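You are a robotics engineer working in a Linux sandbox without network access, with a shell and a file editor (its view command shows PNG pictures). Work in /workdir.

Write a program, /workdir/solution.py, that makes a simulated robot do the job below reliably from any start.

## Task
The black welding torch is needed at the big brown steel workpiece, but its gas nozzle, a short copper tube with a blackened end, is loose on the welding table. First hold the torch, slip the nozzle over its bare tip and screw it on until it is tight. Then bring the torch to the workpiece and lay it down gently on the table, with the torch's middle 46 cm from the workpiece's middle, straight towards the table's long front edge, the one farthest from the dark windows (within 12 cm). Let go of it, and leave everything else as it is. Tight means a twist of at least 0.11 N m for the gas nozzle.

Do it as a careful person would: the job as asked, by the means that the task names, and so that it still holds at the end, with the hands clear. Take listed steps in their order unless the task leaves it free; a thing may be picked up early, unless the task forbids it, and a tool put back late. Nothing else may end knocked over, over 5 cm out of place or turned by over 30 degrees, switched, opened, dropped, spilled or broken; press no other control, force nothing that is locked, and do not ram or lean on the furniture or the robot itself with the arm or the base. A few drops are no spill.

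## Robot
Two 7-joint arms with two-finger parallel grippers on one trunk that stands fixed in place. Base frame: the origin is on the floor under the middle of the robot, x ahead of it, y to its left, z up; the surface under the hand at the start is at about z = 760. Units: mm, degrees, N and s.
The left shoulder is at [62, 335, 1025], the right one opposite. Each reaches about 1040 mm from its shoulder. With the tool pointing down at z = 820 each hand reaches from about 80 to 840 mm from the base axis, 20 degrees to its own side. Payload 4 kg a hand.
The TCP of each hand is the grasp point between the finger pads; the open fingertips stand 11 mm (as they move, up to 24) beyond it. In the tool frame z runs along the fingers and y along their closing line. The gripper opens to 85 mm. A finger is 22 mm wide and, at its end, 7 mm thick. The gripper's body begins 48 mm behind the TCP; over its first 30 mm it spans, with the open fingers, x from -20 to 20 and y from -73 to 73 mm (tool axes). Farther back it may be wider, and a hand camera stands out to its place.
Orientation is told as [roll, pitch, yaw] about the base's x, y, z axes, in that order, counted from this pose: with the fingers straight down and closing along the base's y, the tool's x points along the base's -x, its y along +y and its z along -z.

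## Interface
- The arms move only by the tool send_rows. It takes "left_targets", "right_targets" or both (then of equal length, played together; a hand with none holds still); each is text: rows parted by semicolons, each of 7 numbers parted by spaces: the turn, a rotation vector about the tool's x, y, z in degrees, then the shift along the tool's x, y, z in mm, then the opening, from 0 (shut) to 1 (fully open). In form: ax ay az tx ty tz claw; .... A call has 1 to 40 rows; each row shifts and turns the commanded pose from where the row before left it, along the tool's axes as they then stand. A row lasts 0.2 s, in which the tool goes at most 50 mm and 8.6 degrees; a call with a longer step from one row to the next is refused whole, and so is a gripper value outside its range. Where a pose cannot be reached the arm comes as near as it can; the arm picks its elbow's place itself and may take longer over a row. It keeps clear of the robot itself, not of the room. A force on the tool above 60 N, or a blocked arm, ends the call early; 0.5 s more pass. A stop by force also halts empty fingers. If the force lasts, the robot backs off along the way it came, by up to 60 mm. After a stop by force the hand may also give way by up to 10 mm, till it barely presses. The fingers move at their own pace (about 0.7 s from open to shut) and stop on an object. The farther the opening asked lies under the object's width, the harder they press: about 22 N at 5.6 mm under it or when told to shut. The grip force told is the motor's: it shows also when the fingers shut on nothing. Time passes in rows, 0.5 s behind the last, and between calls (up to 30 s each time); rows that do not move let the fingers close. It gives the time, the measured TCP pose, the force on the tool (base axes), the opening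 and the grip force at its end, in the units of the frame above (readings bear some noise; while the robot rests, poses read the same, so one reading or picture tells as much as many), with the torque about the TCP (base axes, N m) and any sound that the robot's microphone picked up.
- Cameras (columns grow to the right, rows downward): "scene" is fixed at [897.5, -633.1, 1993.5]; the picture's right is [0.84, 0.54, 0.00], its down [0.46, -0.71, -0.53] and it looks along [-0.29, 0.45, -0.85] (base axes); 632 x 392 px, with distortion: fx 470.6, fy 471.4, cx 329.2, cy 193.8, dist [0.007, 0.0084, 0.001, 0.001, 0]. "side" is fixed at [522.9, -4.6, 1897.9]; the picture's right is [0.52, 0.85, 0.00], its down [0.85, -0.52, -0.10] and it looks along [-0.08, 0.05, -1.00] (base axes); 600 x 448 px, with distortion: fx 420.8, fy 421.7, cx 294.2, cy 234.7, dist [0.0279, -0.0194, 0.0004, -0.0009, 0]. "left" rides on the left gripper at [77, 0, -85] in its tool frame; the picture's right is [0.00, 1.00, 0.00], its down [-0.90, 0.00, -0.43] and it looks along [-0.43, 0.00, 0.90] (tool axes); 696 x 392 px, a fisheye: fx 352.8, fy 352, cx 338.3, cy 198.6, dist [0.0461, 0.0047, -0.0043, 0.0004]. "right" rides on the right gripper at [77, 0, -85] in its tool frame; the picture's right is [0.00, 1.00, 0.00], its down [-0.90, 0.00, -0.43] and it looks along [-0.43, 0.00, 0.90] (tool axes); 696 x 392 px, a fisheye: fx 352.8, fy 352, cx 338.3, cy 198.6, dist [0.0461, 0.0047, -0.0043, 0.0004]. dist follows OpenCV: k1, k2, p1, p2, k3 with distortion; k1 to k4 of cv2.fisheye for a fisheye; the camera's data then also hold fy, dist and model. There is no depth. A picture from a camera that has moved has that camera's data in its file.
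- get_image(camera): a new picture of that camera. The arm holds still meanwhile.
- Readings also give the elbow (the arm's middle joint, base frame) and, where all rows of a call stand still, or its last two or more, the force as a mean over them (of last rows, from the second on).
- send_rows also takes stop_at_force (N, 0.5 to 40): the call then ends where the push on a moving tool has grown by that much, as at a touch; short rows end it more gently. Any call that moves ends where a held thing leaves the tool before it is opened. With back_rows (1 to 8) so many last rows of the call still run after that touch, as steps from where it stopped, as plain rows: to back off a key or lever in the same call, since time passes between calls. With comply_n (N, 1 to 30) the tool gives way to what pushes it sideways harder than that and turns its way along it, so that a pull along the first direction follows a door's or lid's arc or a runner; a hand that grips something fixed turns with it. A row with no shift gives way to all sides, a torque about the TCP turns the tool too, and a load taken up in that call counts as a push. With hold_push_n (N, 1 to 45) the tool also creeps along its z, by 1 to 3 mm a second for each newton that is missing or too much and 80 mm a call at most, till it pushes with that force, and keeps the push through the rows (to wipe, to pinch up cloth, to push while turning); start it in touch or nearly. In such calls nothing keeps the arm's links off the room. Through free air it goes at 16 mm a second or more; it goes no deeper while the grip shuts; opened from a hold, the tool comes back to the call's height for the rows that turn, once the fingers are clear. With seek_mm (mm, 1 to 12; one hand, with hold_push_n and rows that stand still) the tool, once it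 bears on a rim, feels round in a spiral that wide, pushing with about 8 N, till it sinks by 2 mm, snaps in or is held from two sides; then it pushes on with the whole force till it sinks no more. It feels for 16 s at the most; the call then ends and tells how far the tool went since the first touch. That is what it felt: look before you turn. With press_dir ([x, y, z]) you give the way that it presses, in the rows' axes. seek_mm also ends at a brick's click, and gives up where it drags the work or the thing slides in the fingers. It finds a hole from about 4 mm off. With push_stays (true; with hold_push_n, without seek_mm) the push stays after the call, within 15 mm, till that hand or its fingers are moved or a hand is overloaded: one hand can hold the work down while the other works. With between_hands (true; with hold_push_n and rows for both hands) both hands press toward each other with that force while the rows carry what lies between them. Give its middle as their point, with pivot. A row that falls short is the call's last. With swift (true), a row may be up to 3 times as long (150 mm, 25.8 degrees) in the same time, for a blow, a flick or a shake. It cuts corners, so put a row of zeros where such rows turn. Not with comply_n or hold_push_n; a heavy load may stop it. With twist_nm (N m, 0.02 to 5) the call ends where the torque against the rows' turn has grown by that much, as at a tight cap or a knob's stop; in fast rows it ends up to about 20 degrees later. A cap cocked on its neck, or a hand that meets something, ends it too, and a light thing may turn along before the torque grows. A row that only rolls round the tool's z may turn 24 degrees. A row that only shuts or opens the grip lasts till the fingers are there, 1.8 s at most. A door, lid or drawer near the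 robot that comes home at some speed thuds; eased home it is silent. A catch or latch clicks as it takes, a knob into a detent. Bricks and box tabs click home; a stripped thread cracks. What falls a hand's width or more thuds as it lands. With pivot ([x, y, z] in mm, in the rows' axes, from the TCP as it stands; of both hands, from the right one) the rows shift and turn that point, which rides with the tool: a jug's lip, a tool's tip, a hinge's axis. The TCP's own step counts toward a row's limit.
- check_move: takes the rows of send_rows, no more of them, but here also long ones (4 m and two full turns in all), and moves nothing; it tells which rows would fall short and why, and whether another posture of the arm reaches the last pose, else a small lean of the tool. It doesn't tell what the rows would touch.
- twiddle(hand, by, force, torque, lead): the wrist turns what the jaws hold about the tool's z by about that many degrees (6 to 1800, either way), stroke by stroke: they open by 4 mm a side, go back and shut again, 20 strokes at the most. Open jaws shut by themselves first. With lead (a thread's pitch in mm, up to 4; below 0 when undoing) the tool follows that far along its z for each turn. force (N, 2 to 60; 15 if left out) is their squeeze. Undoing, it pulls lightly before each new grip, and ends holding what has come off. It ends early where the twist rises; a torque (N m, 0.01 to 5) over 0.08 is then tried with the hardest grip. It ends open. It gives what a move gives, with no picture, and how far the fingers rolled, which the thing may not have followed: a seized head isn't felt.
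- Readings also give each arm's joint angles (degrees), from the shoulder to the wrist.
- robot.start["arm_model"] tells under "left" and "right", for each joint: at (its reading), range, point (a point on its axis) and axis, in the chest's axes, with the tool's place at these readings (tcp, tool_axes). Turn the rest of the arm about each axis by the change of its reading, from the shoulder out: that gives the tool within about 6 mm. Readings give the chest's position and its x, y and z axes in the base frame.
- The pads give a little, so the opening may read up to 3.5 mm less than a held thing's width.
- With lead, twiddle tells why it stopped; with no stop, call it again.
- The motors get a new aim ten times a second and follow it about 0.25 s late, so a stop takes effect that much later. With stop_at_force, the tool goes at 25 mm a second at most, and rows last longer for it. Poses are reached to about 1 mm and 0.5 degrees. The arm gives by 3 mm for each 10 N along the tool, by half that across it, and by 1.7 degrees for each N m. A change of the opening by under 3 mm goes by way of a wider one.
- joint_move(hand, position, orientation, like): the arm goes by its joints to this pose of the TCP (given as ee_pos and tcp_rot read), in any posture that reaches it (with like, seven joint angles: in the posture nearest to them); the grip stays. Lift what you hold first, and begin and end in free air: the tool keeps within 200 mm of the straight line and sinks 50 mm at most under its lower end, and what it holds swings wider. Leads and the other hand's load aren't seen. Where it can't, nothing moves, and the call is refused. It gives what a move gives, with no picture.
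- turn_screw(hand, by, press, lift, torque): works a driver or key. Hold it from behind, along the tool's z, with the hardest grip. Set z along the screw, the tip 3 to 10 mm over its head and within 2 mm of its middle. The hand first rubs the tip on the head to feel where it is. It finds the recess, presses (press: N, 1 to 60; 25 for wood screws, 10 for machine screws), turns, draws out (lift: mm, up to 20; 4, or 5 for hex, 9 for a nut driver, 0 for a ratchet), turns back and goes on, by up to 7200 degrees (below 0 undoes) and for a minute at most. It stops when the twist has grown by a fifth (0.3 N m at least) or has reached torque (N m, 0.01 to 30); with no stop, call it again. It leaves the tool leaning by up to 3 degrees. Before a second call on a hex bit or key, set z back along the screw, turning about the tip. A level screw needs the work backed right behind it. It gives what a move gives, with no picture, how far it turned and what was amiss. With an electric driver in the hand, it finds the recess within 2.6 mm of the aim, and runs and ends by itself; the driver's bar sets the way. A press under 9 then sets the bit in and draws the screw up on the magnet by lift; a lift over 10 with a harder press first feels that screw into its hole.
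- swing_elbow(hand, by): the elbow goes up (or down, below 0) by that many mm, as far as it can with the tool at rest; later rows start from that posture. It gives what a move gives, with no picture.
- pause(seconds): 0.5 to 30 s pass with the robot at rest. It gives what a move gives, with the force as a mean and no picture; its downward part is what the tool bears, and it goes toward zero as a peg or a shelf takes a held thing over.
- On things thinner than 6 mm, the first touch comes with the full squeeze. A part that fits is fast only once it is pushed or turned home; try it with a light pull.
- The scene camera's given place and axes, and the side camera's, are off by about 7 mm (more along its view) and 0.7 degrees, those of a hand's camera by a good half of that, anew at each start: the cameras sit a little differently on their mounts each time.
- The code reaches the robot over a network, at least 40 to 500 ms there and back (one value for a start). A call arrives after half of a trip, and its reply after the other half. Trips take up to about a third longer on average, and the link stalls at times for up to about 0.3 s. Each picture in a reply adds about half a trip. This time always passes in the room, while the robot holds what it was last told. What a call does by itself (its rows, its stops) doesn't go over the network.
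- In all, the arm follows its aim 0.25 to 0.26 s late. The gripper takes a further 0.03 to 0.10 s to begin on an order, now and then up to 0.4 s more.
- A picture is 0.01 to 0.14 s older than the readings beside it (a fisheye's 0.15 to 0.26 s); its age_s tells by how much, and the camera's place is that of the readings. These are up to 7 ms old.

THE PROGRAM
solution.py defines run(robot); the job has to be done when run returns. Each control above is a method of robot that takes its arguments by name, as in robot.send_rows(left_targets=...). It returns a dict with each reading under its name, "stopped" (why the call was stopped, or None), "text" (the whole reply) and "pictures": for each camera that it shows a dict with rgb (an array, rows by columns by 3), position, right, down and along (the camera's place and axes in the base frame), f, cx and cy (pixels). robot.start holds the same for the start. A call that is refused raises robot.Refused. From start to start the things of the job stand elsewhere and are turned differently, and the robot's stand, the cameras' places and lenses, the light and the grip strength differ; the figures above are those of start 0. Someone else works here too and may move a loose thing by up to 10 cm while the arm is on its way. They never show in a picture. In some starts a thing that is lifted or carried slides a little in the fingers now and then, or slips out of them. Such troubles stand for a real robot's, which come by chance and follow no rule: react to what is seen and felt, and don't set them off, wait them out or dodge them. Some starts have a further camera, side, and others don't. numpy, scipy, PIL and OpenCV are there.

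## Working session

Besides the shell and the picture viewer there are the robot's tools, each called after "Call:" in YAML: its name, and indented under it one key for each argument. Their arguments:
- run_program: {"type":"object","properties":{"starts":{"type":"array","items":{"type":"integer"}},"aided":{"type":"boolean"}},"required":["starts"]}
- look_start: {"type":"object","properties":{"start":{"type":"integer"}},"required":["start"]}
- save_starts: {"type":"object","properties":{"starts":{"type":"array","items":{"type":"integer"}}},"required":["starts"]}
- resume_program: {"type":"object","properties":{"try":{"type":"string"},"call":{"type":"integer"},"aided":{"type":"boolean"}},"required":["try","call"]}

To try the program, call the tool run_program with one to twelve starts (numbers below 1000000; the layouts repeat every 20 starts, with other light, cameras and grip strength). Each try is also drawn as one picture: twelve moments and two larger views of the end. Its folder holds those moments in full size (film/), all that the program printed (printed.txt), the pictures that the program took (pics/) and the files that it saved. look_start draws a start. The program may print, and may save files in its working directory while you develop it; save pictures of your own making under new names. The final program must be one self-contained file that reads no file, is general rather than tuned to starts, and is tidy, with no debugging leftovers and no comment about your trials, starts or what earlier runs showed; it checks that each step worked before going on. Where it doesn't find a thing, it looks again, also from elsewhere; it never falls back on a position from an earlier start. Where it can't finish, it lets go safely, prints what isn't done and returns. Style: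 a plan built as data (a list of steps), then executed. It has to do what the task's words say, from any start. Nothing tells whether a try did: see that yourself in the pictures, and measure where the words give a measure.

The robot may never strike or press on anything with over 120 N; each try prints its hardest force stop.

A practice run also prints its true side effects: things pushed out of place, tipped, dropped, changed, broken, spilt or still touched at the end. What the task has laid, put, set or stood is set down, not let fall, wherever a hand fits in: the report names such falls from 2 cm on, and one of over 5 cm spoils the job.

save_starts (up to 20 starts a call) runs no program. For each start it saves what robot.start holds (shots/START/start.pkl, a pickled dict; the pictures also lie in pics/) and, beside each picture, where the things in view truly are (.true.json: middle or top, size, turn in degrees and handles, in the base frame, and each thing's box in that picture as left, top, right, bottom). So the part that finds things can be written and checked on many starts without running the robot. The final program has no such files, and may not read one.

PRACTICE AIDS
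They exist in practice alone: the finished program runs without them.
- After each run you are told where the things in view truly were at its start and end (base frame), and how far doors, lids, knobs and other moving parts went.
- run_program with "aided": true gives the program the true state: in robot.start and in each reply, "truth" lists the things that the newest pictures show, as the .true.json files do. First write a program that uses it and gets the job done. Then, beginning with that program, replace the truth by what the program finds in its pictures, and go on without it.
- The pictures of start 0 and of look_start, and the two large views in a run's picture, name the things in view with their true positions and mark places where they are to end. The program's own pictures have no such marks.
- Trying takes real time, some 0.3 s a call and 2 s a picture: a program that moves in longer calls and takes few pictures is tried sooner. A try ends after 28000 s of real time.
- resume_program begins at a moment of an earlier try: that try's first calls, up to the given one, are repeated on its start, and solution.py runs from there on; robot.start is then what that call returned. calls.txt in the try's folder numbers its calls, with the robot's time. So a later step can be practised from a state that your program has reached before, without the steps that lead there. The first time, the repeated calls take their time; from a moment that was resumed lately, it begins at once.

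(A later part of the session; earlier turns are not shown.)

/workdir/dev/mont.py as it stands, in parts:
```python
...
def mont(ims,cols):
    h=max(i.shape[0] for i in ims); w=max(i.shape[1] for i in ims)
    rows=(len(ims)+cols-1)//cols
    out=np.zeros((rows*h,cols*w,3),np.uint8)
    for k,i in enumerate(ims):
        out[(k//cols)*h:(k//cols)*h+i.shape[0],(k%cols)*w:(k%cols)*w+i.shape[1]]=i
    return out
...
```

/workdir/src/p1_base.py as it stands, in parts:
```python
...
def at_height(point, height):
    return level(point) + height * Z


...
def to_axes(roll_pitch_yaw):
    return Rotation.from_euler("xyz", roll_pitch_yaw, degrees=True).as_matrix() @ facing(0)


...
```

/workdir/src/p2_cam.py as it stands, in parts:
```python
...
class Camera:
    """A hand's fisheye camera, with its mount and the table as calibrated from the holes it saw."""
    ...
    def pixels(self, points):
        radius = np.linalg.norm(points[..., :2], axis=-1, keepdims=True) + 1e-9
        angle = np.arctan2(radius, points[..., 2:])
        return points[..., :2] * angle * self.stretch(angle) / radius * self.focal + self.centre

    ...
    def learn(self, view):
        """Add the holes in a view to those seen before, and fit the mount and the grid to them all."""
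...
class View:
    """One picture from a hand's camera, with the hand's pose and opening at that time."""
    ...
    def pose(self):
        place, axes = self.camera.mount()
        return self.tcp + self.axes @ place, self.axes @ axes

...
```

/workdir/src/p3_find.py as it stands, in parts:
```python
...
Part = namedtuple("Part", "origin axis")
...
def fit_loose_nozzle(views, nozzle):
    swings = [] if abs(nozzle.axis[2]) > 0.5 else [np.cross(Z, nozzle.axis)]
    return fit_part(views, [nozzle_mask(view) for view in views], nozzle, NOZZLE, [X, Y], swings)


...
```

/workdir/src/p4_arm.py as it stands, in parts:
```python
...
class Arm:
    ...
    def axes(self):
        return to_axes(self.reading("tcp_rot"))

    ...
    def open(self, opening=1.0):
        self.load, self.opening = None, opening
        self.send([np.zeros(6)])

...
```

View /workdir/dev/a.png

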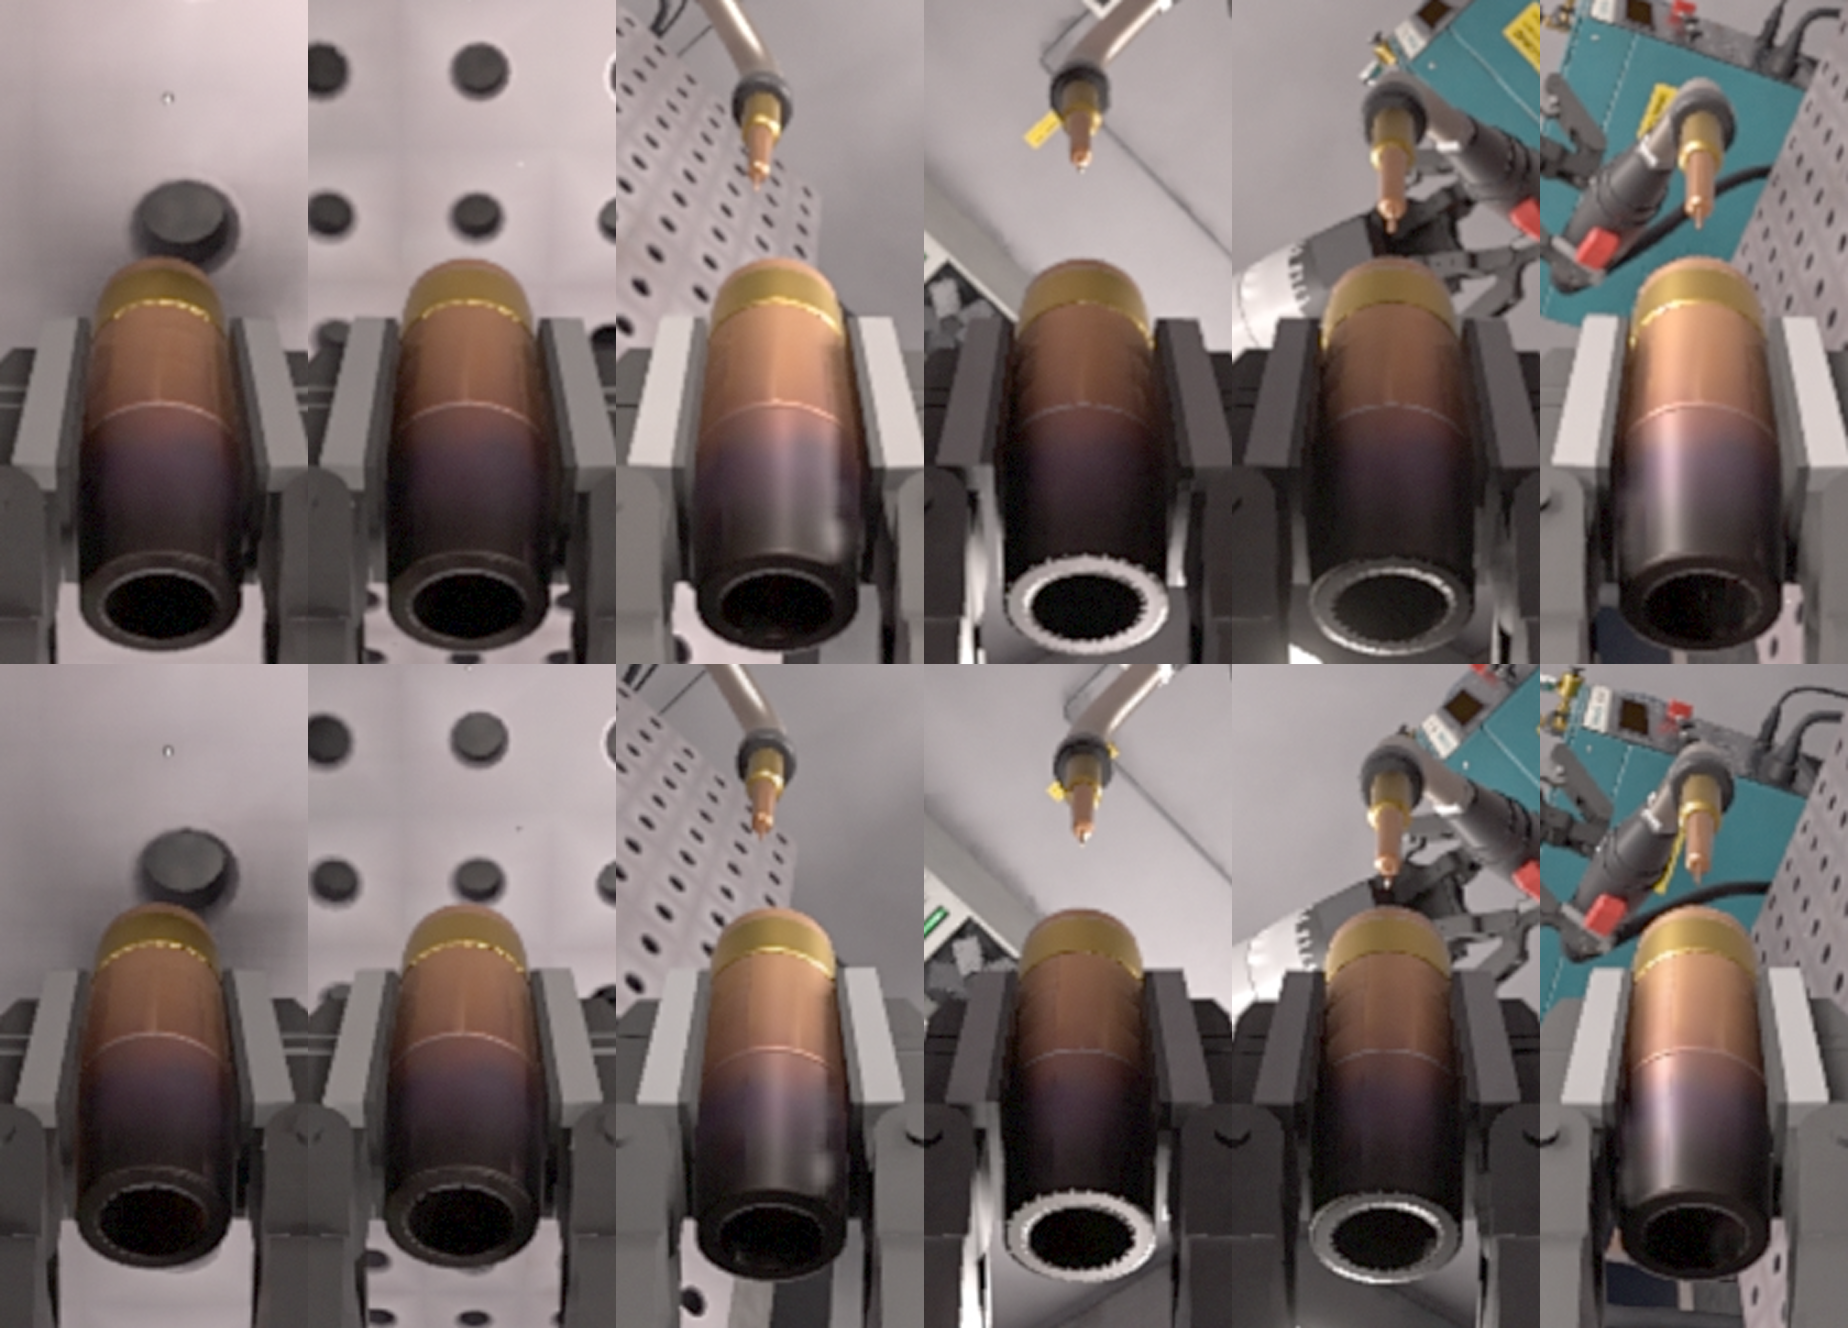

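```bash
cd /workdir && grep "noz in left" runs/015_start1/printed.txt | sed 's/G \[.*noz \[/noz [/' | cut -c1-100; cat > dev/h.py <<'EOF'
import pickle,json,sys,time,glob
exec(''.join(open(f).read() for f in sorted(glob.glob('/workdir/src/p[1-5]_*.py'))))
sys.path.insert(0,'/workdir/dev'); from mont import mont
np.set_printoptions(precision=2,suppress=True,linewidth=170)
def load(run,learn=True):
    D=pickle.load(open(f'/workdir/runs/{run}/shots.pkl','rb')); st=D['start']; cams={}; V={}
    for h in('left','right'):
        tcp=np.array(st[h+'_ee_pos']); A=to_axes(st[h+'_tcp_rot'])
        cams[h]=c=Camera(st['pictures'][h],tcp,A); V[h]=View(c,st['pictures'][h]['rgb'],tcp,A,st[h+'_grip_width'])
    for h in('left','right'):
        c=cams[h]
        if h=='right': c.grid=cams['left'].grid; c.grid_is_known=True
        if learn: c.learn(V[h])
        for s in D['shots']:
            if s['cam']!=h: continue
            d=s['state']; v=V[s['n']]=View(c,s['pic']['rgb'],np.array(d[h+'_ee_pos']),to_axes(d[h+'_tcp_rot']),d[h+'_grip_width']); v.state=d; v.cam=h
            v.truth={t['name']:t for t in d.get('truth') or []}
            if learn: c.learn(v)
    return V
def cached(run):
    import os
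    p=f'/tmp/cal_{run}.pkl'
    if os.path.exists(p):
        V=load(run,False); C=pickle.load(open(p,'rb'))
        for h in C: V[h].camera.__dict__.update(C[h])
    else:
        V=load(run); pickle.dump({h:{k:getattr(V[h].camera,k) for k in('mount_error','grid','table_colour')} for h in('left','right')},open(p,'wb'))
    return V
def gam(im,g=0.6): return (255*(np.clip(im,0,255)/255.)**g).astype(np.uint8)
def pix(v,P):
    e,A=v.pose(); return v.camera.pixels((P-e)@A)
EOF
cat > dev/t4.py <<'EOF'
exec(open('/workdir/dev/h.py').read())
ims=[]
for r in('015_start0','015_start1','015_start2','014_start5'):
    V=cached(r); v=V[19]
    N=fit_loose_nozzle([V[12],V[15]],Part(at_height(v.truth['gas nozzle']['centre'],v.camera.table_height),Z)); print(N,v.axes.T@(N.origin-v.tcp))
    o=N.origin-v.axes[:,1]*((N.origin-v.tcp)@v.axes[:,1]); k=5
    im=cv2.resize(gam(v.rgb[192:392,280:400]),None,fx=k,fy=k,interpolation=cv2.INTER_CUBIC)
    for s,rr,w in((0,10,80),(0,11.4,80),(2,11.4,80),(14,11.4,80),(41,11.4,80),(66,9.3,180),(66,6.9,180)):
        a=np.radians(np.arange(-w,w,8))[:,None]
        P=o+Z*s+rr*(np.cos(a)*v.axes[:,0]+np.sin(a)*v.axes[:,1])
        for u in (pix(v,P)-[280,192]+0.5)*k-0.5: cv2.circle(im,tuple(np.int32(u.round())),1,(0,255,0),-1)
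    ims.append(im)
cv2.imwrite('/workdir/dev/a.png',mont(ims,4)[:,:,::-1])
EOF
python3 dev/t4.py
```

```text
   # pic 19 34.8 left noz [551.0, 20.0, 793.0] 0 noz in left [1.23 0.04 8.4 ]
   # pic 22 37.8 left noz [550.0, 18.0, 910.0] 0 noz in left [ 1.53 -0.46  8.3 ]
   # pic 26 52.5 right noz [470.0, 184.0, 1019.0] 92 noz in left [-0.28 -0.44  8.7 ]
   # pic 29 56.1 right noz [470.0, 184.0, 1019.0] 92 noz in left [-0.28 -0.44  8.7 ] torch in right 
   # pic 37 72.1 left noz [465.0, 93.0, 1017.0] 85 noz in left [-0.34 -0.2   9.1 ] torch in right [1
   # pic 40 76.7 left noz [468.0, 93.0, 1017.0] 82 noz in left [-0.61 -0.61  8.54] torch in right [1
   # pic 43 81.5 left noz [471.0, 66.0, 1013.0] 84 noz in left [-0.15 -0.43  8.69] torch in right [1
   # pic 46 86.1 left noz [472.0, 66.0, 1011.0] 86 noz in left [-0.07  0.06  8.64] torch in right [1
   # pic 66 158.5 left noz [473.0, -42.0, 1000.0] 84 noz in left [1.94 1.58 9.22] torch in right [16
Part(origin=array([499.75, -30.48, 760.35]), axis=array([0., 0., 1.])) [-0.12  0.3  40.75]
Part(origin=array([549.8 ,  19.67, 760.33]), axis=array([0., 0., 1.])) [ 1.66  1.35 41.06]
Part(origin=array([549.94, -30.59, 760.12]), axis=array([0., 0., 1.])) [-0.58 -1.17 41.48]
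Part(origin=array([549.98,  19.56, 760.15]), axis=array([0., 0., 1.])) [ 0.59  1.49 41.15]
```

View /workdir/dev/a.png

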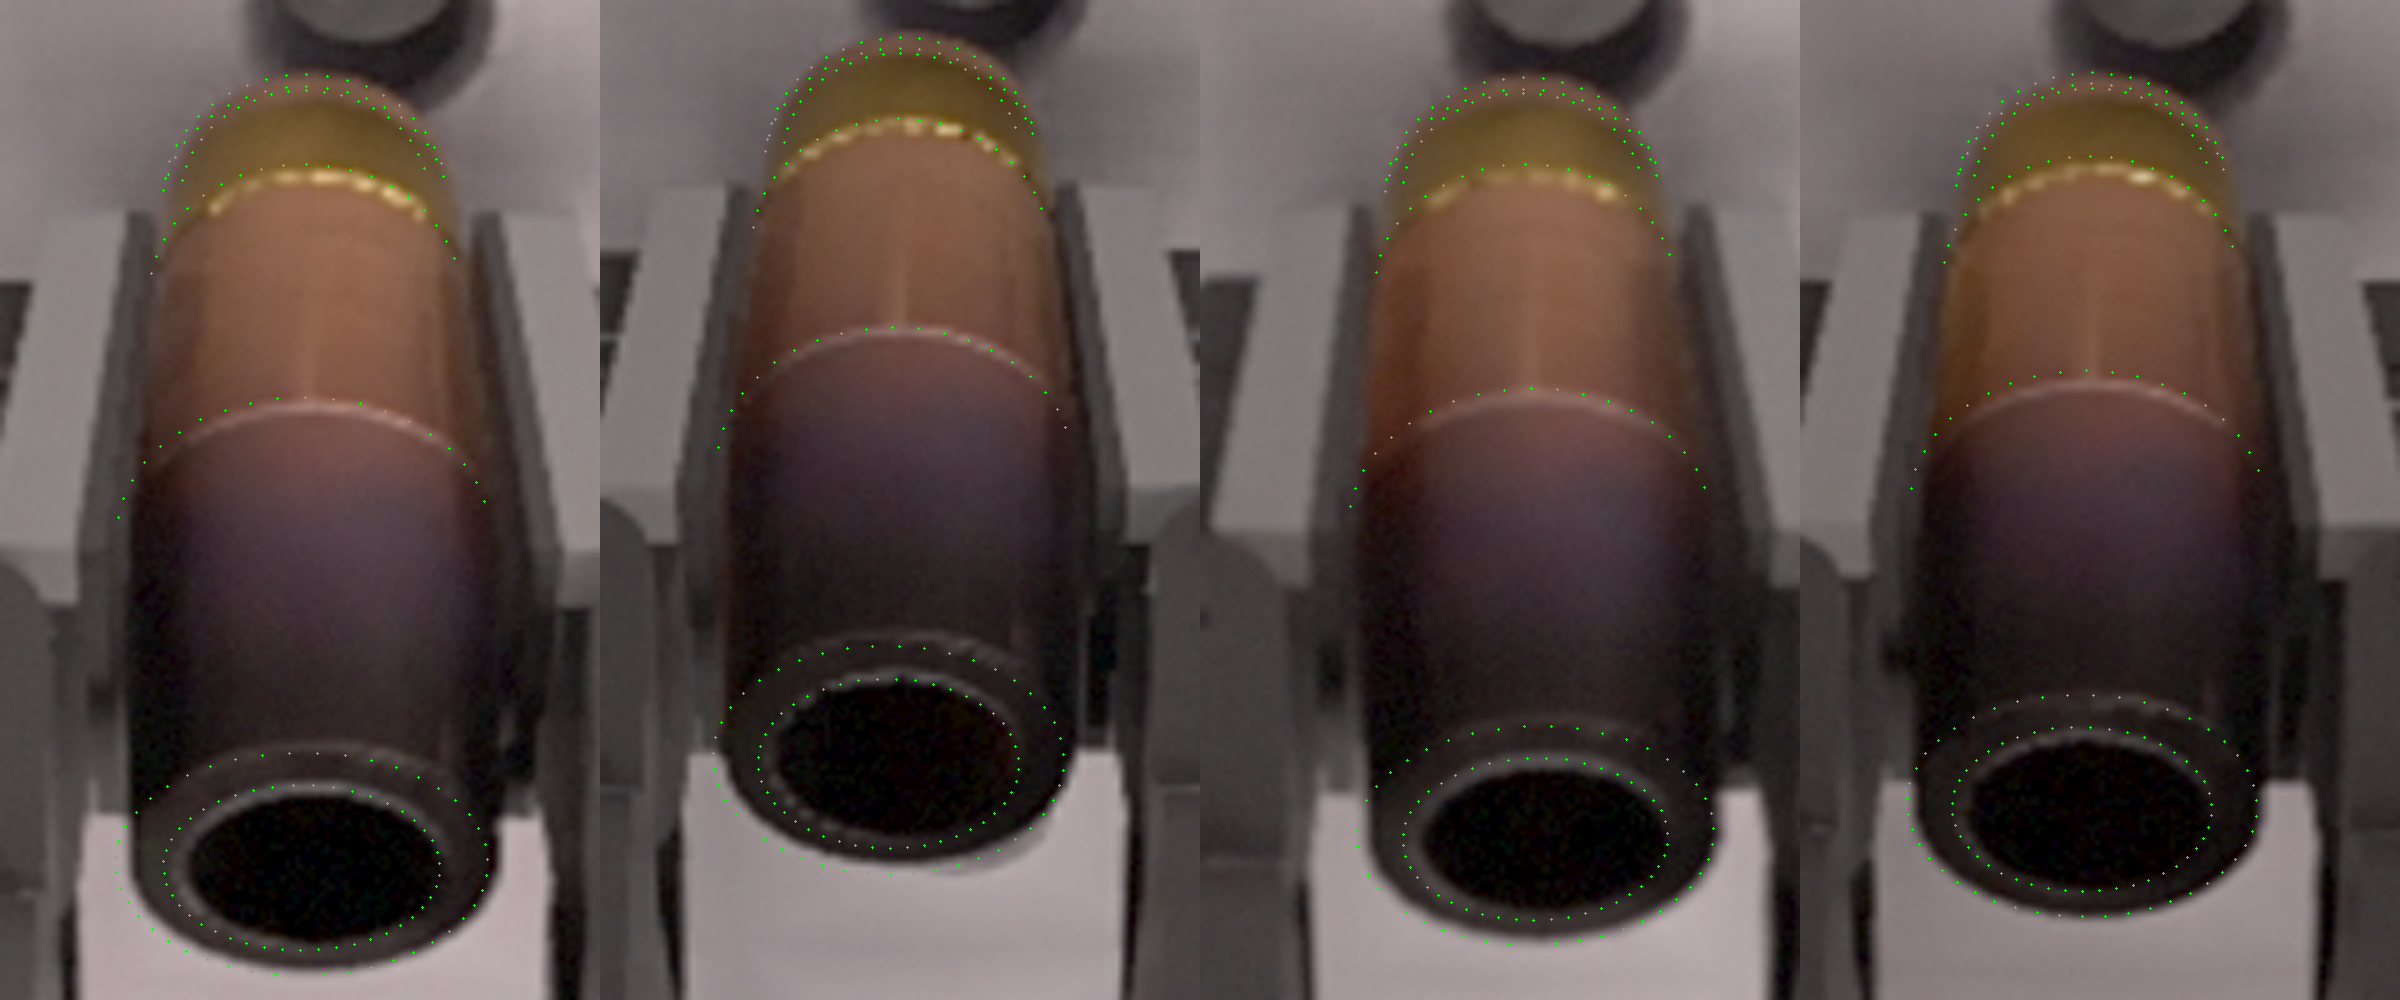

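```bash
cd /workdir && cat build.sh && wc -l src/*.py && cat src/p1_base.py src/p2_cam.py
```

```text
#!/bin/bash
# usage: build.sh [final | extra dev files]
cd /workdir
if [ "$1" = final ]; then cat src/p[1-5]_*.py > solution.py; else cat src/p[1-5]_*.py src/p9_dev.py "$@" > solution.py; fi
python3 -c "import ast;ast.parse(open('solution.py').read())"
  119 src/p1_base.py
  173 src/p2_cam.py
  154 src/p3_find.py
  135 src/p4_arm.py
  248 src/p5_job.py
   64 src/p9_dev.py
  893 total
"""Screw the gas nozzle onto the welding torch, then lay the torch down at the workpiece.

The left hand takes the nozzle and the right hand holds the torch out to it. The right hand then
passes the torch over by way of the table, and the left hand brings it to its place. All things
are found with the hand cameras, whose mounts are calibrated on the table's grid of holes.
Units: mm, degrees, N and N m; positions are in the robot's base frame unless noted.
"""
from collections import namedtuple

import cv2
import numpy as np
from scipy.optimize import least_squares
from scipy.spatial.transform import Rotation

# Shapes of round parts, as (from, to, radius at from, radius at to) along their axes.
HANDLE = [(-95, -30, 13.0, 17.0), (-30, 93, 18.5, 18.5), (93, 112, 16.0, 16.0), (112, 150, 15.0, 10.0)]
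BARE_TIP = [(0, 31, 5.6, 5.6), (31, 63, 3.1, 2.5)]                       # from the torch's collar on
NOZZLE = [(0, 2, 10.0, 11.4), (2, 41, 11.4, 11.4), (41, 66, 11.4, 9.3)]  # from its mouth on

# The torch's own axes: x along the handle to the neck, y to the side of the trigger and the bend.
HANDLE_RADIUS = 18.5
TRIGGER_AT = 60.0
TORCH_MIDDLE = np.array([94.7, 37.5, 0.0])
COLLAR = np.array([246.0, 32.5, 0.0])
TIP_WAY = np.array([1.0, 1.0, 0.0]) / np.sqrt(2)
TORCH_GRIP = 19.0          # along the handle: near the balance point, and clear of the trigger
TORCH_LEAN = 11.5          # a lying torch is rolled until its tip is on the table
BRASS_END, WIRE_END = 31.0, 74.0
NOZZLE_RADIUS, NOZZLE_LENGTH, NOZZLE_GRIP = 11.4, 66.0, 41.0

HOLE_PITCH, HOLE_RADIUS, HOLE_CHAMFER = 50.8, 8.0, 1.2
TABLE_HEIGHT_GUESS = 760.0
WORKPIECE_DEPTH, GOAL_DISTANCE = 330.0, 460.0

X, Y, Z = np.eye(3)


class Trouble(Exception):
    """A step did not have the effect that it should have."""


# ---------------------------------------------------------------------------------------------
# Geometry

def unit(vector):
    vector = np.asarray(vector, float)
    return vector / np.linalg.norm(vector)


def turn(axis, degrees):
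    return Rotation.from_rotvec(unit(axis) * np.radians(degrees)).as_matrix()


def turn_between(start, end):
    """The rotation vector from one orientation to another, in degrees about the first one's axes."""
    return np.degrees(Rotation.from_matrix(start.T @ end).as_rotvec())


def heading(degrees):
    return turn(Z, degrees) @ X


def bearing(vector):
    return np.degrees(np.arctan2(vector[1], vector[0]))


def level(vector):
    return np.array([vector[0], vector[1], 0.0])


def at_height(point, height):
    return level(point) + height * Z


def tool_axes(along, camera_side):
    """The tool's orientation with its fingers along one direction and its camera toward another."""
    z = unit(along)
    x = unit(camera_side - z * np.dot(camera_side, z))
    return np.column_stack([x, np.cross(z, x), z])


def facing(degrees, lean=0.0):
    """Fingers down with the camera looking toward a bearing, and leaning that way if asked."""
    return tool_axes(-Z, -heading(degrees)) @ turn(Y, -lean)


def torch_axes(ahead, toward_bend, lean):
    """The torch's orientation with its handle level and its bend raised by an angle."""
    side = np.cross(Z, ahead)
    bend = unit(side * np.sign(side @ toward_bend) + Z * np.tan(np.radians(lean)))
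    return np.column_stack([ahead, bend, np.cross(ahead, bend)])


def to_axes(roll_pitch_yaw):
    return Rotation.from_euler("xyz", roll_pitch_yaw, degrees=True).as_matrix() @ facing(0)


def to_angles(axes):
    return Rotation.from_matrix(axes @ facing(0).T).as_euler("xyz", degrees=True)


def outline_gap(eye, rays, origin, axis, shape):
    """How far each ray passes outside a round part's outline; below zero where it hits the part."""
    cos = rays @ axis
    sin = np.sqrt(np.maximum(1 - cos * cos, 1e-6))
    offset = eye - origin
    across = np.cross(axis, rays) @ offset / sin
    along = (offset @ axis - cos * (rays @ offset)) / sin ** 2
    squash = np.maximum(abs(cos), 0.15)
    gap = np.full(len(rays), np.inf)
    for start, end, first, last in shape:
        nearest = np.clip(along, start, end)
        radius = first + (last - first) * (nearest - start) / (end - start)
        beyond = (along - nearest) * sin / squash
        distance = np.hypot(beyond, across) + 1e-9
        gap = np.minimum(gap, (distance - radius) * distance / (np.hypot(beyond / squash, across) + 1e-9))
    return gap


# ---------------------------------------------------------------------------------------------
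# Cameras

class Camera:
    """A hand's fisheye camera, with its mount and the table as calibrated from the holes it saw."""

    def __init__(self, picture, tcp, axes):
        self.focal = np.array([picture["f"], picture["fy"]])
        self.centre = np.array([picture["cx"], picture["cy"]])
        self.dist = np.asarray(picture["dist"], float)
        given = np.column_stack([picture["right"], picture["down"], picture["along"]])
        self.given_place = axes.T @ (np.asarray(picture["position"]) - tcp)
        self.given_axes = Rotation.from_matrix(axes.T @ given).as_matrix()
        rows, columns = np.indices(picture["rgb"].shape[:2])
        self.pixel_rays = self.rays(np.stack([columns, rows], axis=-1))
        self.mount_error = np.zeros(6)
        self.grid = None                      # a hole's x and y, the rows' bearing, the table's height
        self.grid_is_known = False
        self.table_colour = None
        self.sightings = []

    @property
    def table_height(self):
        return TABLE_HEIGHT_GUESS if self.grid is None else self.grid[3]

    def mount(self):
        tilt = Rotation.from_rotvec(np.radians(self.mount_error[3:])).as_matrix()
        return self.given_place + self.mount_error[:3], self.given_axes @ tilt

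    def stretch(self, angle):
        return 1 + sum(k * angle ** (2 * i + 2) for i, k in enumerate(self.dist[:4]))

    def rays(self, pixels):
        flat = (np.asarray(pixels, float) - self.centre) / self.focal
        radius = angle = np.linalg.norm(flat, axis=-1, keepdims=True) + 1e-12
        for _ in range(8):
            angle = radius / self.stretch(angle)
        return np.concatenate([flat * np.sin(angle) / radius, np.cos(angle)], axis=-1)

    def pixels(self, points):
        radius = np.linalg.norm(points[..., :2], axis=-1, keepdims=True) + 1e-9
        angle = np.arctan2(radius, points[..., 2:])
        return points[..., :2] * angle * self.stretch(angle) / radius * self.focal + self.centre

    def off_grid(self, points):
        """The offsets of points on the table from their nearest holes."""
        local = (points[..., :2] - self.grid[:2]) @ turn(Z, self.grid[2])[:2, :2]
        return (local + HOLE_PITCH / 2) % HOLE_PITCH - HOLE_PITCH / 2

    def learn(self, view):
        """Add the holes in a view to those seen before, and fit the mount and the grid to them all."""
        holes = view.holes()
        if len(holes) < (5 if self.sightings else 12):
            return
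        if self.grid is None:
            self.grid = self.rough_grid(view, holes)
        if not self.sightings:
            between = view.on_plane(holes, self.table_height) + heading(self.grid[2]) * HOLE_PITCH / 2
            self.table_colour = np.nanmedian(view.sample(view.rgb, between), axis=0)
        self.sightings.append((view, holes))

        def misfit(values):
            self.mount_error = values[:6]
            self.grid = self.grid if self.grid_is_known else values[6:]
            errors = [self.off_grid(seen.on_plane(pixels, self.table_height - HOLE_CHAMFER)).ravel()
                      * min(1, np.sqrt(25 / len(pixels))) for seen, pixels in self.sightings]
            return np.concatenate(errors + [values[:3] * 0.03, values[3:6] * 0.3])

        values = self.mount_error if self.grid_is_known else np.r_[self.mount_error, self.grid]
        for scale in (4.0, 0.4):
            values = least_squares(misfit, values, loss="cauchy", f_scale=scale, max_nfev=30).x
        misfit(values)

    @staticmethod
    def rough_grid(view, holes):
        points = view.on_plane(holes, TABLE_HEIGHT_GUESS)
        steps = points[:, None] - points[None]
        lengths = np.linalg.norm(steps, axis=-1) + 1e6 * np.eye(len(points))
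        steps = steps[np.arange(len(points)), lengths.argmin(axis=1)]
        angle = np.degrees(np.angle(np.exp(4j * np.arctan2(steps[:, 1], steps[:, 0])).sum())) / 4
        eye = view.pose()[0]
        height = eye[2] - (eye[2] - TABLE_HEIGHT_GUESS) * HOLE_PITCH / np.median(lengths.min(axis=1))
        points = view.on_plane(holes, height)
        nearest = points[np.linalg.norm(points - np.median(points, axis=0), axis=1).argmin()]
        return np.array([nearest[0], nearest[1], angle, height])


class View:
    """One picture from a hand's camera, with the hand's pose and opening at that time."""

    def __init__(self, camera, rgb, tcp, axes, width):
        self.camera, self.rgb = camera, rgb.astype(np.float32)
        self.tcp, self.axes, self.width = tcp, axes, width

    def pose(self):
        place, axes = self.camera.mount()
        return self.tcp + self.axes @ place, self.axes @ axes

    def rays(self):
        return self.camera.pixel_rays @ self.pose()[1].T

    def on_plane(self, pixels, height):
        """Where the rays through some pixels, or through all if None, meet a level plane."""
        eye, axes = self.pose()
        rays = self.rays() if pixels is None else self.camera.rays(pixels) @ axes.T
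        return eye + rays * (height - eye[2]) / np.minimum(rays[..., 2:], -1e-3)

    def sample(self, image, points):
        """An image's values where some points appear in it; NaN outside the picture."""
        eye, axes = self.pose()
        pixels = self.camera.pixels((points - eye) @ axes).astype(np.float32)
        flat = pixels.reshape(-1, pixels.shape[-2], 2)
        values = cv2.remap(np.float32(image), flat[..., 0], flat[..., 1], cv2.INTER_LINEAR,
                           borderValue=(np.nan,) * 3)
        return values.reshape(points.shape[:-1] + image.shape[2:])

    def hidden(self):
        """The pixels that the gripper, and a nozzle between its shut fingers, may cover."""
        place, axes = self.camera.mount()
        x, y, z = np.moveaxis(self.camera.pixel_rays @ axes.T, -1, 0)
        inner, reach = (self.width / 2 - 4, 16) if self.width > 70 else (0, NOZZLE_GRIP + 6)
        enter, leave = ((side - place[0]) / np.minimum(x, -1e-3) for side in (14, -14))
        meet = np.maximum(enter, inner / (abs(y) + 1e-9))
        return (place[2] + z * enter < -35) | ((meet < leave) & (place[2] + z * meet < reach))

    def balanced(self):
        """The colours, scaled so that the table is about 1 in each."""
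        return self.rgb / self.camera.table_colour

    def warmth(self):
        """High on copper, brass and rust, about 0 on the table."""
        red, _, blue = np.moveaxis(self.balanced(), -1, 0)
        return (red - blue) / (red + blue + 0.2)

    def redness(self):
        red, green, blue = np.moveaxis(self.balanced(), -1, 0)
        return (red - np.maximum(green, blue) - abs(green - blue)) / (red + 0.2)

    def shade(self):
        """The blue light in each pixel as a share of that of the bright surface around it."""
        blue = self.rgb[..., 2]
        small = cv2.medianBlur(cv2.resize(blue, None, fx=0.25, fy=0.25, interpolation=cv2.INTER_AREA), 5)
        small = cv2.morphologyEx(cv2.medianBlur(small, 5), cv2.MORPH_CLOSE, np.ones((41, 41)))
        return blue / (cv2.resize(cv2.blur(small, (9, 9)), blue.shape[::-1]) + 1)

    def things(self):
        """1 where something covers the table, 0 on the table, NaN on holes and the gripper."""
        mask = np.clip((0.72 - self.shade()) / 0.4, 0, 1)
        offsets = self.camera.off_grid(self.on_plane(None, self.camera.table_height))
        mask[(np.linalg.norm(offsets, axis=-1) < HOLE_RADIUS + 2) | self.hidden()] = np.nan
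        return mask

    def holes(self):
        """The pixels at the middles of the table's holes."""
        height = self.camera.table_height
        usable = ~self.hidden() & (self.rays()[..., 2] < -0.6)
        usable[[0, -1]] = usable[:, [0, -1]] = False
        contours, _ = cv2.findContours(np.uint8(self.shade() < 0.48), cv2.RETR_LIST, cv2.CHAIN_APPROX_NONE)
        middles = []
        for contour in (contour[:, 0] for contour in contours if len(contour) >= 16):
            if not usable[contour[:, 1], contour[:, 0]].all():
                continue
            rim = self.on_plane(contour, height)[:, :2]
            mean = rim.mean(axis=0)
            terms = np.c_[2 * (rim - mean), np.ones(len(rim))]
            middle = mean + np.linalg.lstsq(terms, ((rim - mean) ** 2).sum(axis=1), rcond=None)[0][:2]
            radii = np.linalg.norm(rim - middle, axis=1)
            if abs(radii.mean() - HOLE_RADIUS) < 2 and radii.std() < 0.6:
                middles.append([*middle, height])
        eye, axes = self.pose()
        return self.camera.pixels((np.reshape(middles, (-1, 3)) - eye) @ axes)
```

```bash
cd /workdir && cat src/p3_find.py src/p4_arm.py
```

```text
# ---------------------------------------------------------------------------------------------
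# Finding things

Part = namedtuple("Part", "origin axis")
Torch = namedtuple("Torch", "origin axes")


def near_pixels(view, mask, part, shape, margin):
    """The camera's place, and the rays and mask values of the pixels on or near a round part."""
    eye, axes = view.pose()
    sight = part.origin + part.axis * (shape[0][0] + shape[-1][1]) / 2 - eye
    spread = ((shape[-1][1] - shape[0][0]) / 2 + 20 + margin) / np.linalg.norm(sight)
    chosen = view.camera.pixel_rays @ (unit(sight) @ axes) > np.sqrt(max(1 - spread ** 2, 0))
    chosen &= ~np.isnan(mask)
    rays, values = view.camera.pixel_rays[chosen] @ axes.T, mask[chosen]
    chosen = outline_gap(eye, rays, *part, shape) < margin
    return eye, rays[chosen], values[chosen]


def match(view, mask, part, shape):
    """How much fuller a mask is inside a part's outline than just around it, from -1 to 1."""
    eye, rays, values = near_pixels(view, mask, part, shape, 6)
    inside = outline_gap(eye, rays, *part, shape) < 0
    if min(inside.sum(), (~inside).sum()) < 20:
        return -1.0
    return values[inside].mean() - values[~inside].mean()


def fit_part(views, masks, part, shape, shifts, swings, margins=(6, 2.5)):
    """Shift and swing a round part in the given directions until its outlines fit the masks."""
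    ways = np.reshape(list(shifts) + list(swings), (-1, 3))

    def moved(start, values):
        steps = values[:-1, None] * ways
        return Part(start.origin + steps[:len(shifts)].sum(axis=0),
                    unit(start.axis + steps[len(shifts):].sum(axis=0) / 50))

    def misfit(values, start, samples, blur):
        trial = moved(start, values)
        errors = [seen - 0.5 + 0.5 * np.tanh((outline_gap(eye, rays, *trial, shape) - values[-1]) / (2 * blur))
                  for eye, rays, seen in samples]
        return np.concatenate(errors + [values * 0.05])

    for margin in margins:
        samples = [near_pixels(view, mask, part, shape, margin) for view, mask in zip(views, masks)]
        pixel = np.linalg.norm(part.origin - samples[0][0]) / views[0].camera.focal[0]
        result = least_squares(misfit, np.zeros(len(ways) + 1), loss="soft_l1", f_scale=0.3, max_nfev=25,
                               args=(part, samples, max(0.6 * pixel, margin / 8)))
        part = moved(part, result.x)
    return part


def blobs(view, mask, height):
    """The points that each patch of a mask covers on a level plane within the arms' reach."""
    count, labels = cv2.connectedComponents(np.uint8(mask & ~view.hidden()))
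    plane = view.on_plane(None, height)
    for label in np.flatnonzero(np.bincount(labels.ravel())[1:count] >= 25) + 1:
        points = plane[labels == label]
        if 100 < points[:, 0].mean() < 1000 and abs(points[:, 1].mean()) < 800:
            yield points


def extent(points):
    """The middle, long direction, length and width of a patch of points."""
    way, side = np.linalg.svd(points - points.mean(axis=0), full_matrices=False)[2][:2]
    low, high = np.percentile(points @ np.column_stack([way, side]), [0.5, 99.5], axis=0)
    middle = at_height(way * (low + high)[0] / 2 + side * (low + high)[1] / 2, points[0, 2])
    return (middle, unit(level(way)), *(high - low))


def find_torch(view):
    """The torch lying on the table, known by its red trigger, black handle and bright neck, or None."""
    height = view.camera.table_height + HANDLE_RADIUS
    red, shade = view.redness() > 0.3, view.shade()
    things = np.where(cv2.dilate(np.uint8(red), np.ones((5, 5))), np.nan, view.things())
    found, best = None, 0.35
    for points in blobs(view, red, height):
        trigger, way, length, width = extent(points)
        if not (38 < length < 62 and width < 20):
            continue
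        sheen = int(26 * view.camera.focal[0] / np.linalg.norm(trigger - view.pose()[0])) | 1
        brush = cv2.getStructuringElement(cv2.MORPH_ELLIPSE, (sheen, sheen))
        mask = cv2.morphologyEx(np.nan_to_num(things), cv2.MORPH_CLOSE, brush) + 0 * things
        side = np.cross(Z, way)
        guesses = []
        for beside in (trigger + 23 * side, trigger - 23 * side):
            necks = beside + np.array([way, -way])[:, None] * np.arange(95, 140, 3)[:, None]
            ahead = way if np.nan_to_num(view.sample(shade, necks), nan=0.7).mean(axis=1).argmax() == 0 else -way
            guesses.append(Part(beside - TRIGGER_AT * ahead, ahead))
        guess = max(guesses, key=lambda part: match(view, mask, part, HANDLE))
        handle = fit_part([view], [mask], guess, HANDLE, [side], [side], margins=(12, 4))
        score = match(view, mask, handle, HANDLE)
        if score > best:
            origin = handle.origin + handle.axis * ((trigger - handle.origin) @ handle.axis - TRIGGER_AT)
            found, best = Torch(origin, torch_axes(handle.axis, trigger - origin, -TORCH_LEAN)), score
    return found


def nozzle_mask(view):
    return np.maximum(view.things(), np.clip((view.warmth() - 0.1) / 0.2, 0, 1))


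def fit_loose_nozzle(views, nozzle):
    swings = [] if abs(nozzle.axis[2]) > 0.5 else [np.cross(Z, nozzle.axis)]
    return fit_part(views, [nozzle_mask(view) for view in views], nozzle, NOZZLE, [X, Y], swings)


def find_nozzle(view):
    """The nozzle standing or lying loose on the table, known by its copper and its shape, or None."""
    table, eye, mask = view.camera.table_height, view.pose()[0], nozzle_mask(view)
    warm = cv2.morphologyEx(np.uint8(view.warmth() > 0.2), cv2.MORPH_OPEN, np.ones((3, 3))) > 0
    found, best = None, 0.62
    for points in blobs(view, warm, table + NOZZLE_RADIUS):
        copper, _, length, width = extent(points)
        if length > 130 or width < 10:
            continue
        upright = copper + (eye - copper) * 8 / (eye - copper)[2]
        lying = [Part(copper - 20 * heading(way), heading(way)) for way in range(0, 360, 15)]
        for guess in (Part(at_height(upright, table), Z), max(lying, key=lambda part: match(view, mask, part, NOZZLE))):
            nozzle = fit_loose_nozzle([view], guess)
            score = match(view, mask, nozzle, NOZZLE) - 0.04 * (guess.axis[2] == 0)
            if score > best:
                found, best = nozzle, score
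    return found


def find_tip(views, guess):
    """The torch's bare tip, from its collar on, in views from several sides around a guess."""
    masks = [np.where(view.hidden(), np.nan, np.clip((view.warmth() - 0.08) / 0.2, 0, 1)) for view in views]
    side = unit(np.cross(guess.axis, Z))
    up = np.cross(side, guess.axis)
    span = np.arange(-36, 37, 3)
    offsets = np.reshape(np.meshgrid(span, span, span[7:-7:2]), (3, -1)).T @ np.array([side, up, guess.axis])
    line = guess.origin + offsets[:, None] + guess.axis * np.arange(4, 62, 5)[:, None]
    score = np.zeros(len(offsets))
    for view, mask in zip(views, masks):
        flank = 11 * unit(np.cross(guess.axis, view.pose()[0] - guess.origin))
        smooth = cv2.blur(np.nan_to_num(mask), (7, 7))
        on, left, right = (np.nan_to_num(view.sample(smooth, line + shift)) for shift in (0, flank, -flank))
        score += (on - np.maximum(left, right)).mean(axis=1)
    start = Part(guess.origin + offsets[score.argmax()], guess.axis)
    tip = fit_part(views, masks, start, BARE_TIP, [X, Y, Z], [side, up], margins=(8, 4, 2.5))
    scores = [match(view, mask, tip, BARE_TIP) for view, mask in zip(views, masks)]
    return tip if sum(score > 0.35 for score in scores) >= 2 else None


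def find_workpiece(view):
    """The middle of the big brown workpiece on the table, from its base plate's near edge, or None."""
    back = heading(view.camera.grid[2])
    along, across = np.arange(600, 1500, 5), np.arange(-400, 1000, 5)
    plane = at_height(along[:, None, None] * back + across[:, None] * np.cross(Z, back), 0) if False else None
    return None


# ---------------------------------------------------------------------------------------------
# Arms

SHOULDERS = {"left": np.array([60.0, 335.0, 1025.0]), "right": np.array([60.0, -335.0, 1025.0])}
FINGERS_DOWN = {"left": [0, 30, -25, 78, 14, 82], "right": [-25, 30, -50, 82, 24, 85]}   # joints 1 to 6
WRIST_LEVEL = [-15, 45, -8, 110, -78, 84, 110]    # the left arm, elbow high, fingers toward the right

Load = namedtuple("Load", "name width origin axes")    # a held thing, in the tool's axes


class Arm:
    """One arm with its gripper and camera. The readings are shared with the other arm."""

    def __init__(self, robot, name, readings):
        self.robot, self.name, self.readings = robot, name, readings
        self.aim = (self.tcp, self.axes)
        self.opening = 1.0
        self.load = None
        self.camera = Camera(readings["pictures"][name], self.tcp, self.axes)
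        self.first_view = self.view_of(readings)

    def reading(self, name):
        return np.array(self.readings[f"{self.name}_{name}"], float)

    @property
    def tcp(self):
        return self.reading("ee_pos")

    @property
    def axes(self):
        return to_axes(self.reading("tcp_rot"))

    @property
    def width(self):
        return float(self.reading("grip_width"))

    def holds(self, name):
        if self.load and self.width < self.load.width - 6:
            self.load = None
        return self.load is not None and self.load.name == name

    def call(self, control, **arguments):
        try:
            reply = getattr(self.robot, control)(**arguments)
        except self.robot.Refused as refusal:
            raise Trouble(f"{control} was refused: {refusal}") from refusal
        self.readings.update(reply)
        if self.load and not self.holds(self.load.name):
            self.aim = (self.tcp, self.axes)
            raise Trouble(f"the {self.name} hand lost what it held")
        return reply

    def send(self, rows, **options):
        """Play rows of turns and shifts; False if they were stopped early."""
        for first in range(0, len(rows), 40):
            text = ";".join(" ".join(f"{value:.3f}" for value in (*row, self.opening)) for row in rows[first:first + 40])
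            if self.call("send_rows", **{f"{self.name}_targets": text}, **options)["stopped"]:
                self.aim = (self.tcp, self.axes)
                return False
        return True

    def move(self, place=None, axes=None, step=40, swing=8, rest=0, **options):
        """Go straight to a pose. With a stop among the options, tell whether it was reached untouched."""
        start, start_axes = self.aim
        place, axes = start if place is None else place, start_axes if axes is None else axes
        rotation = turn_between(start_axes, axes)
        count = int(np.ceil(max(np.linalg.norm(place - start) / step, np.linalg.norm(rotation) / swing, 1e-3)))
        rows = []
        for done in np.arange(count) / count:
            current = start_axes @ Rotation.from_rotvec(np.radians(rotation) * done).as_matrix()
            rows.append(np.r_[rotation, current.T @ (place - start)] / count)
        if not self.send(rows + [np.zeros(6)] * rest, **options):
            if options:
                return False
            raise Trouble(f"the {self.name} arm was stopped: {self.readings['stopped']}")
        # Rows count from the pose last commanded, which the readings show only with some scatter.
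        error, tilt = self.tcp - place, turn_between(axes, self.axes)
        if np.linalg.norm(error) > 15 or np.linalg.norm(tilt) > 6:
            self.aim = (self.tcp, self.axes)
            raise Trouble(f"the {self.name} arm fell short")
        share = 0.3 if np.linalg.norm(error) < 2 else 0.7
        self.aim = (place + share * error, axes @ Rotation.from_rotvec(np.radians(tilt) * share).as_matrix())
        return True

    def rise_to(self, height, **options):
        if self.tcp[2] < height - 5:
            self.move(at_height(self.aim[0], height), **options)

    def travel(self, place, axes, like=None):
        """Go by the joints through free air, into a posture with the elbow high."""
        if like is None:
            yaw = bearing(-axes[:, 0] + axes[:, 2]) - bearing(place - SHOULDERS[self.name])
            roll = 168 - yaw if self.name == "left" else 155 + yaw
            like = FINGERS_DOWN[self.name] + [float(np.clip((roll + 180) % 360 - 180, -170, 170))]
        self.rise_to(self.camera.table_height + 150)
        reply = self.call("joint_move", hand=self.name, position=[float(value) for value in place],
                          orientation=[float(value) for value in to_angles(axes)], like=like)
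        self.aim = (self.tcp, self.axes)
        if reply["stopped"]:
            raise Trouble(f"the {self.name} arm was stopped: {reply['stopped']}")

    def open(self, opening=1.0):
        self.load, self.opening = None, opening
        self.send([np.zeros(6)])

    def shut(self):
        self.opening = 0.0
        self.send([np.zeros(6)])
        return self.width

    def force(self):
        self.call("pause", seconds=0.6)
        return self.reading("mean force")

    def view_of(self, reply):
        return View(self.camera, reply["pictures"][self.name]["rgb"], self.tcp, self.axes, self.width)

    def look(self):
        self.call("pause", seconds=0.5)
        view = self.view_of(self.call("get_image", camera=self.name))
        self.camera.learn(view)
        return view

    def take_load(self, name, origin, axes):
        self.load = Load(name, self.width, self.axes.T @ (origin - self.tcp), self.axes.T @ axes)

    def load_pose(self):
        return self.tcp + self.axes @ self.load.origin, self.axes @ self.load.axes

    def pose_for(self, origin, axes):
        """The tool's pose that puts the held thing at a pose."""
        tool = axes @ self.load.axes.T
        return origin - tool @ self.load.origin, tool
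```

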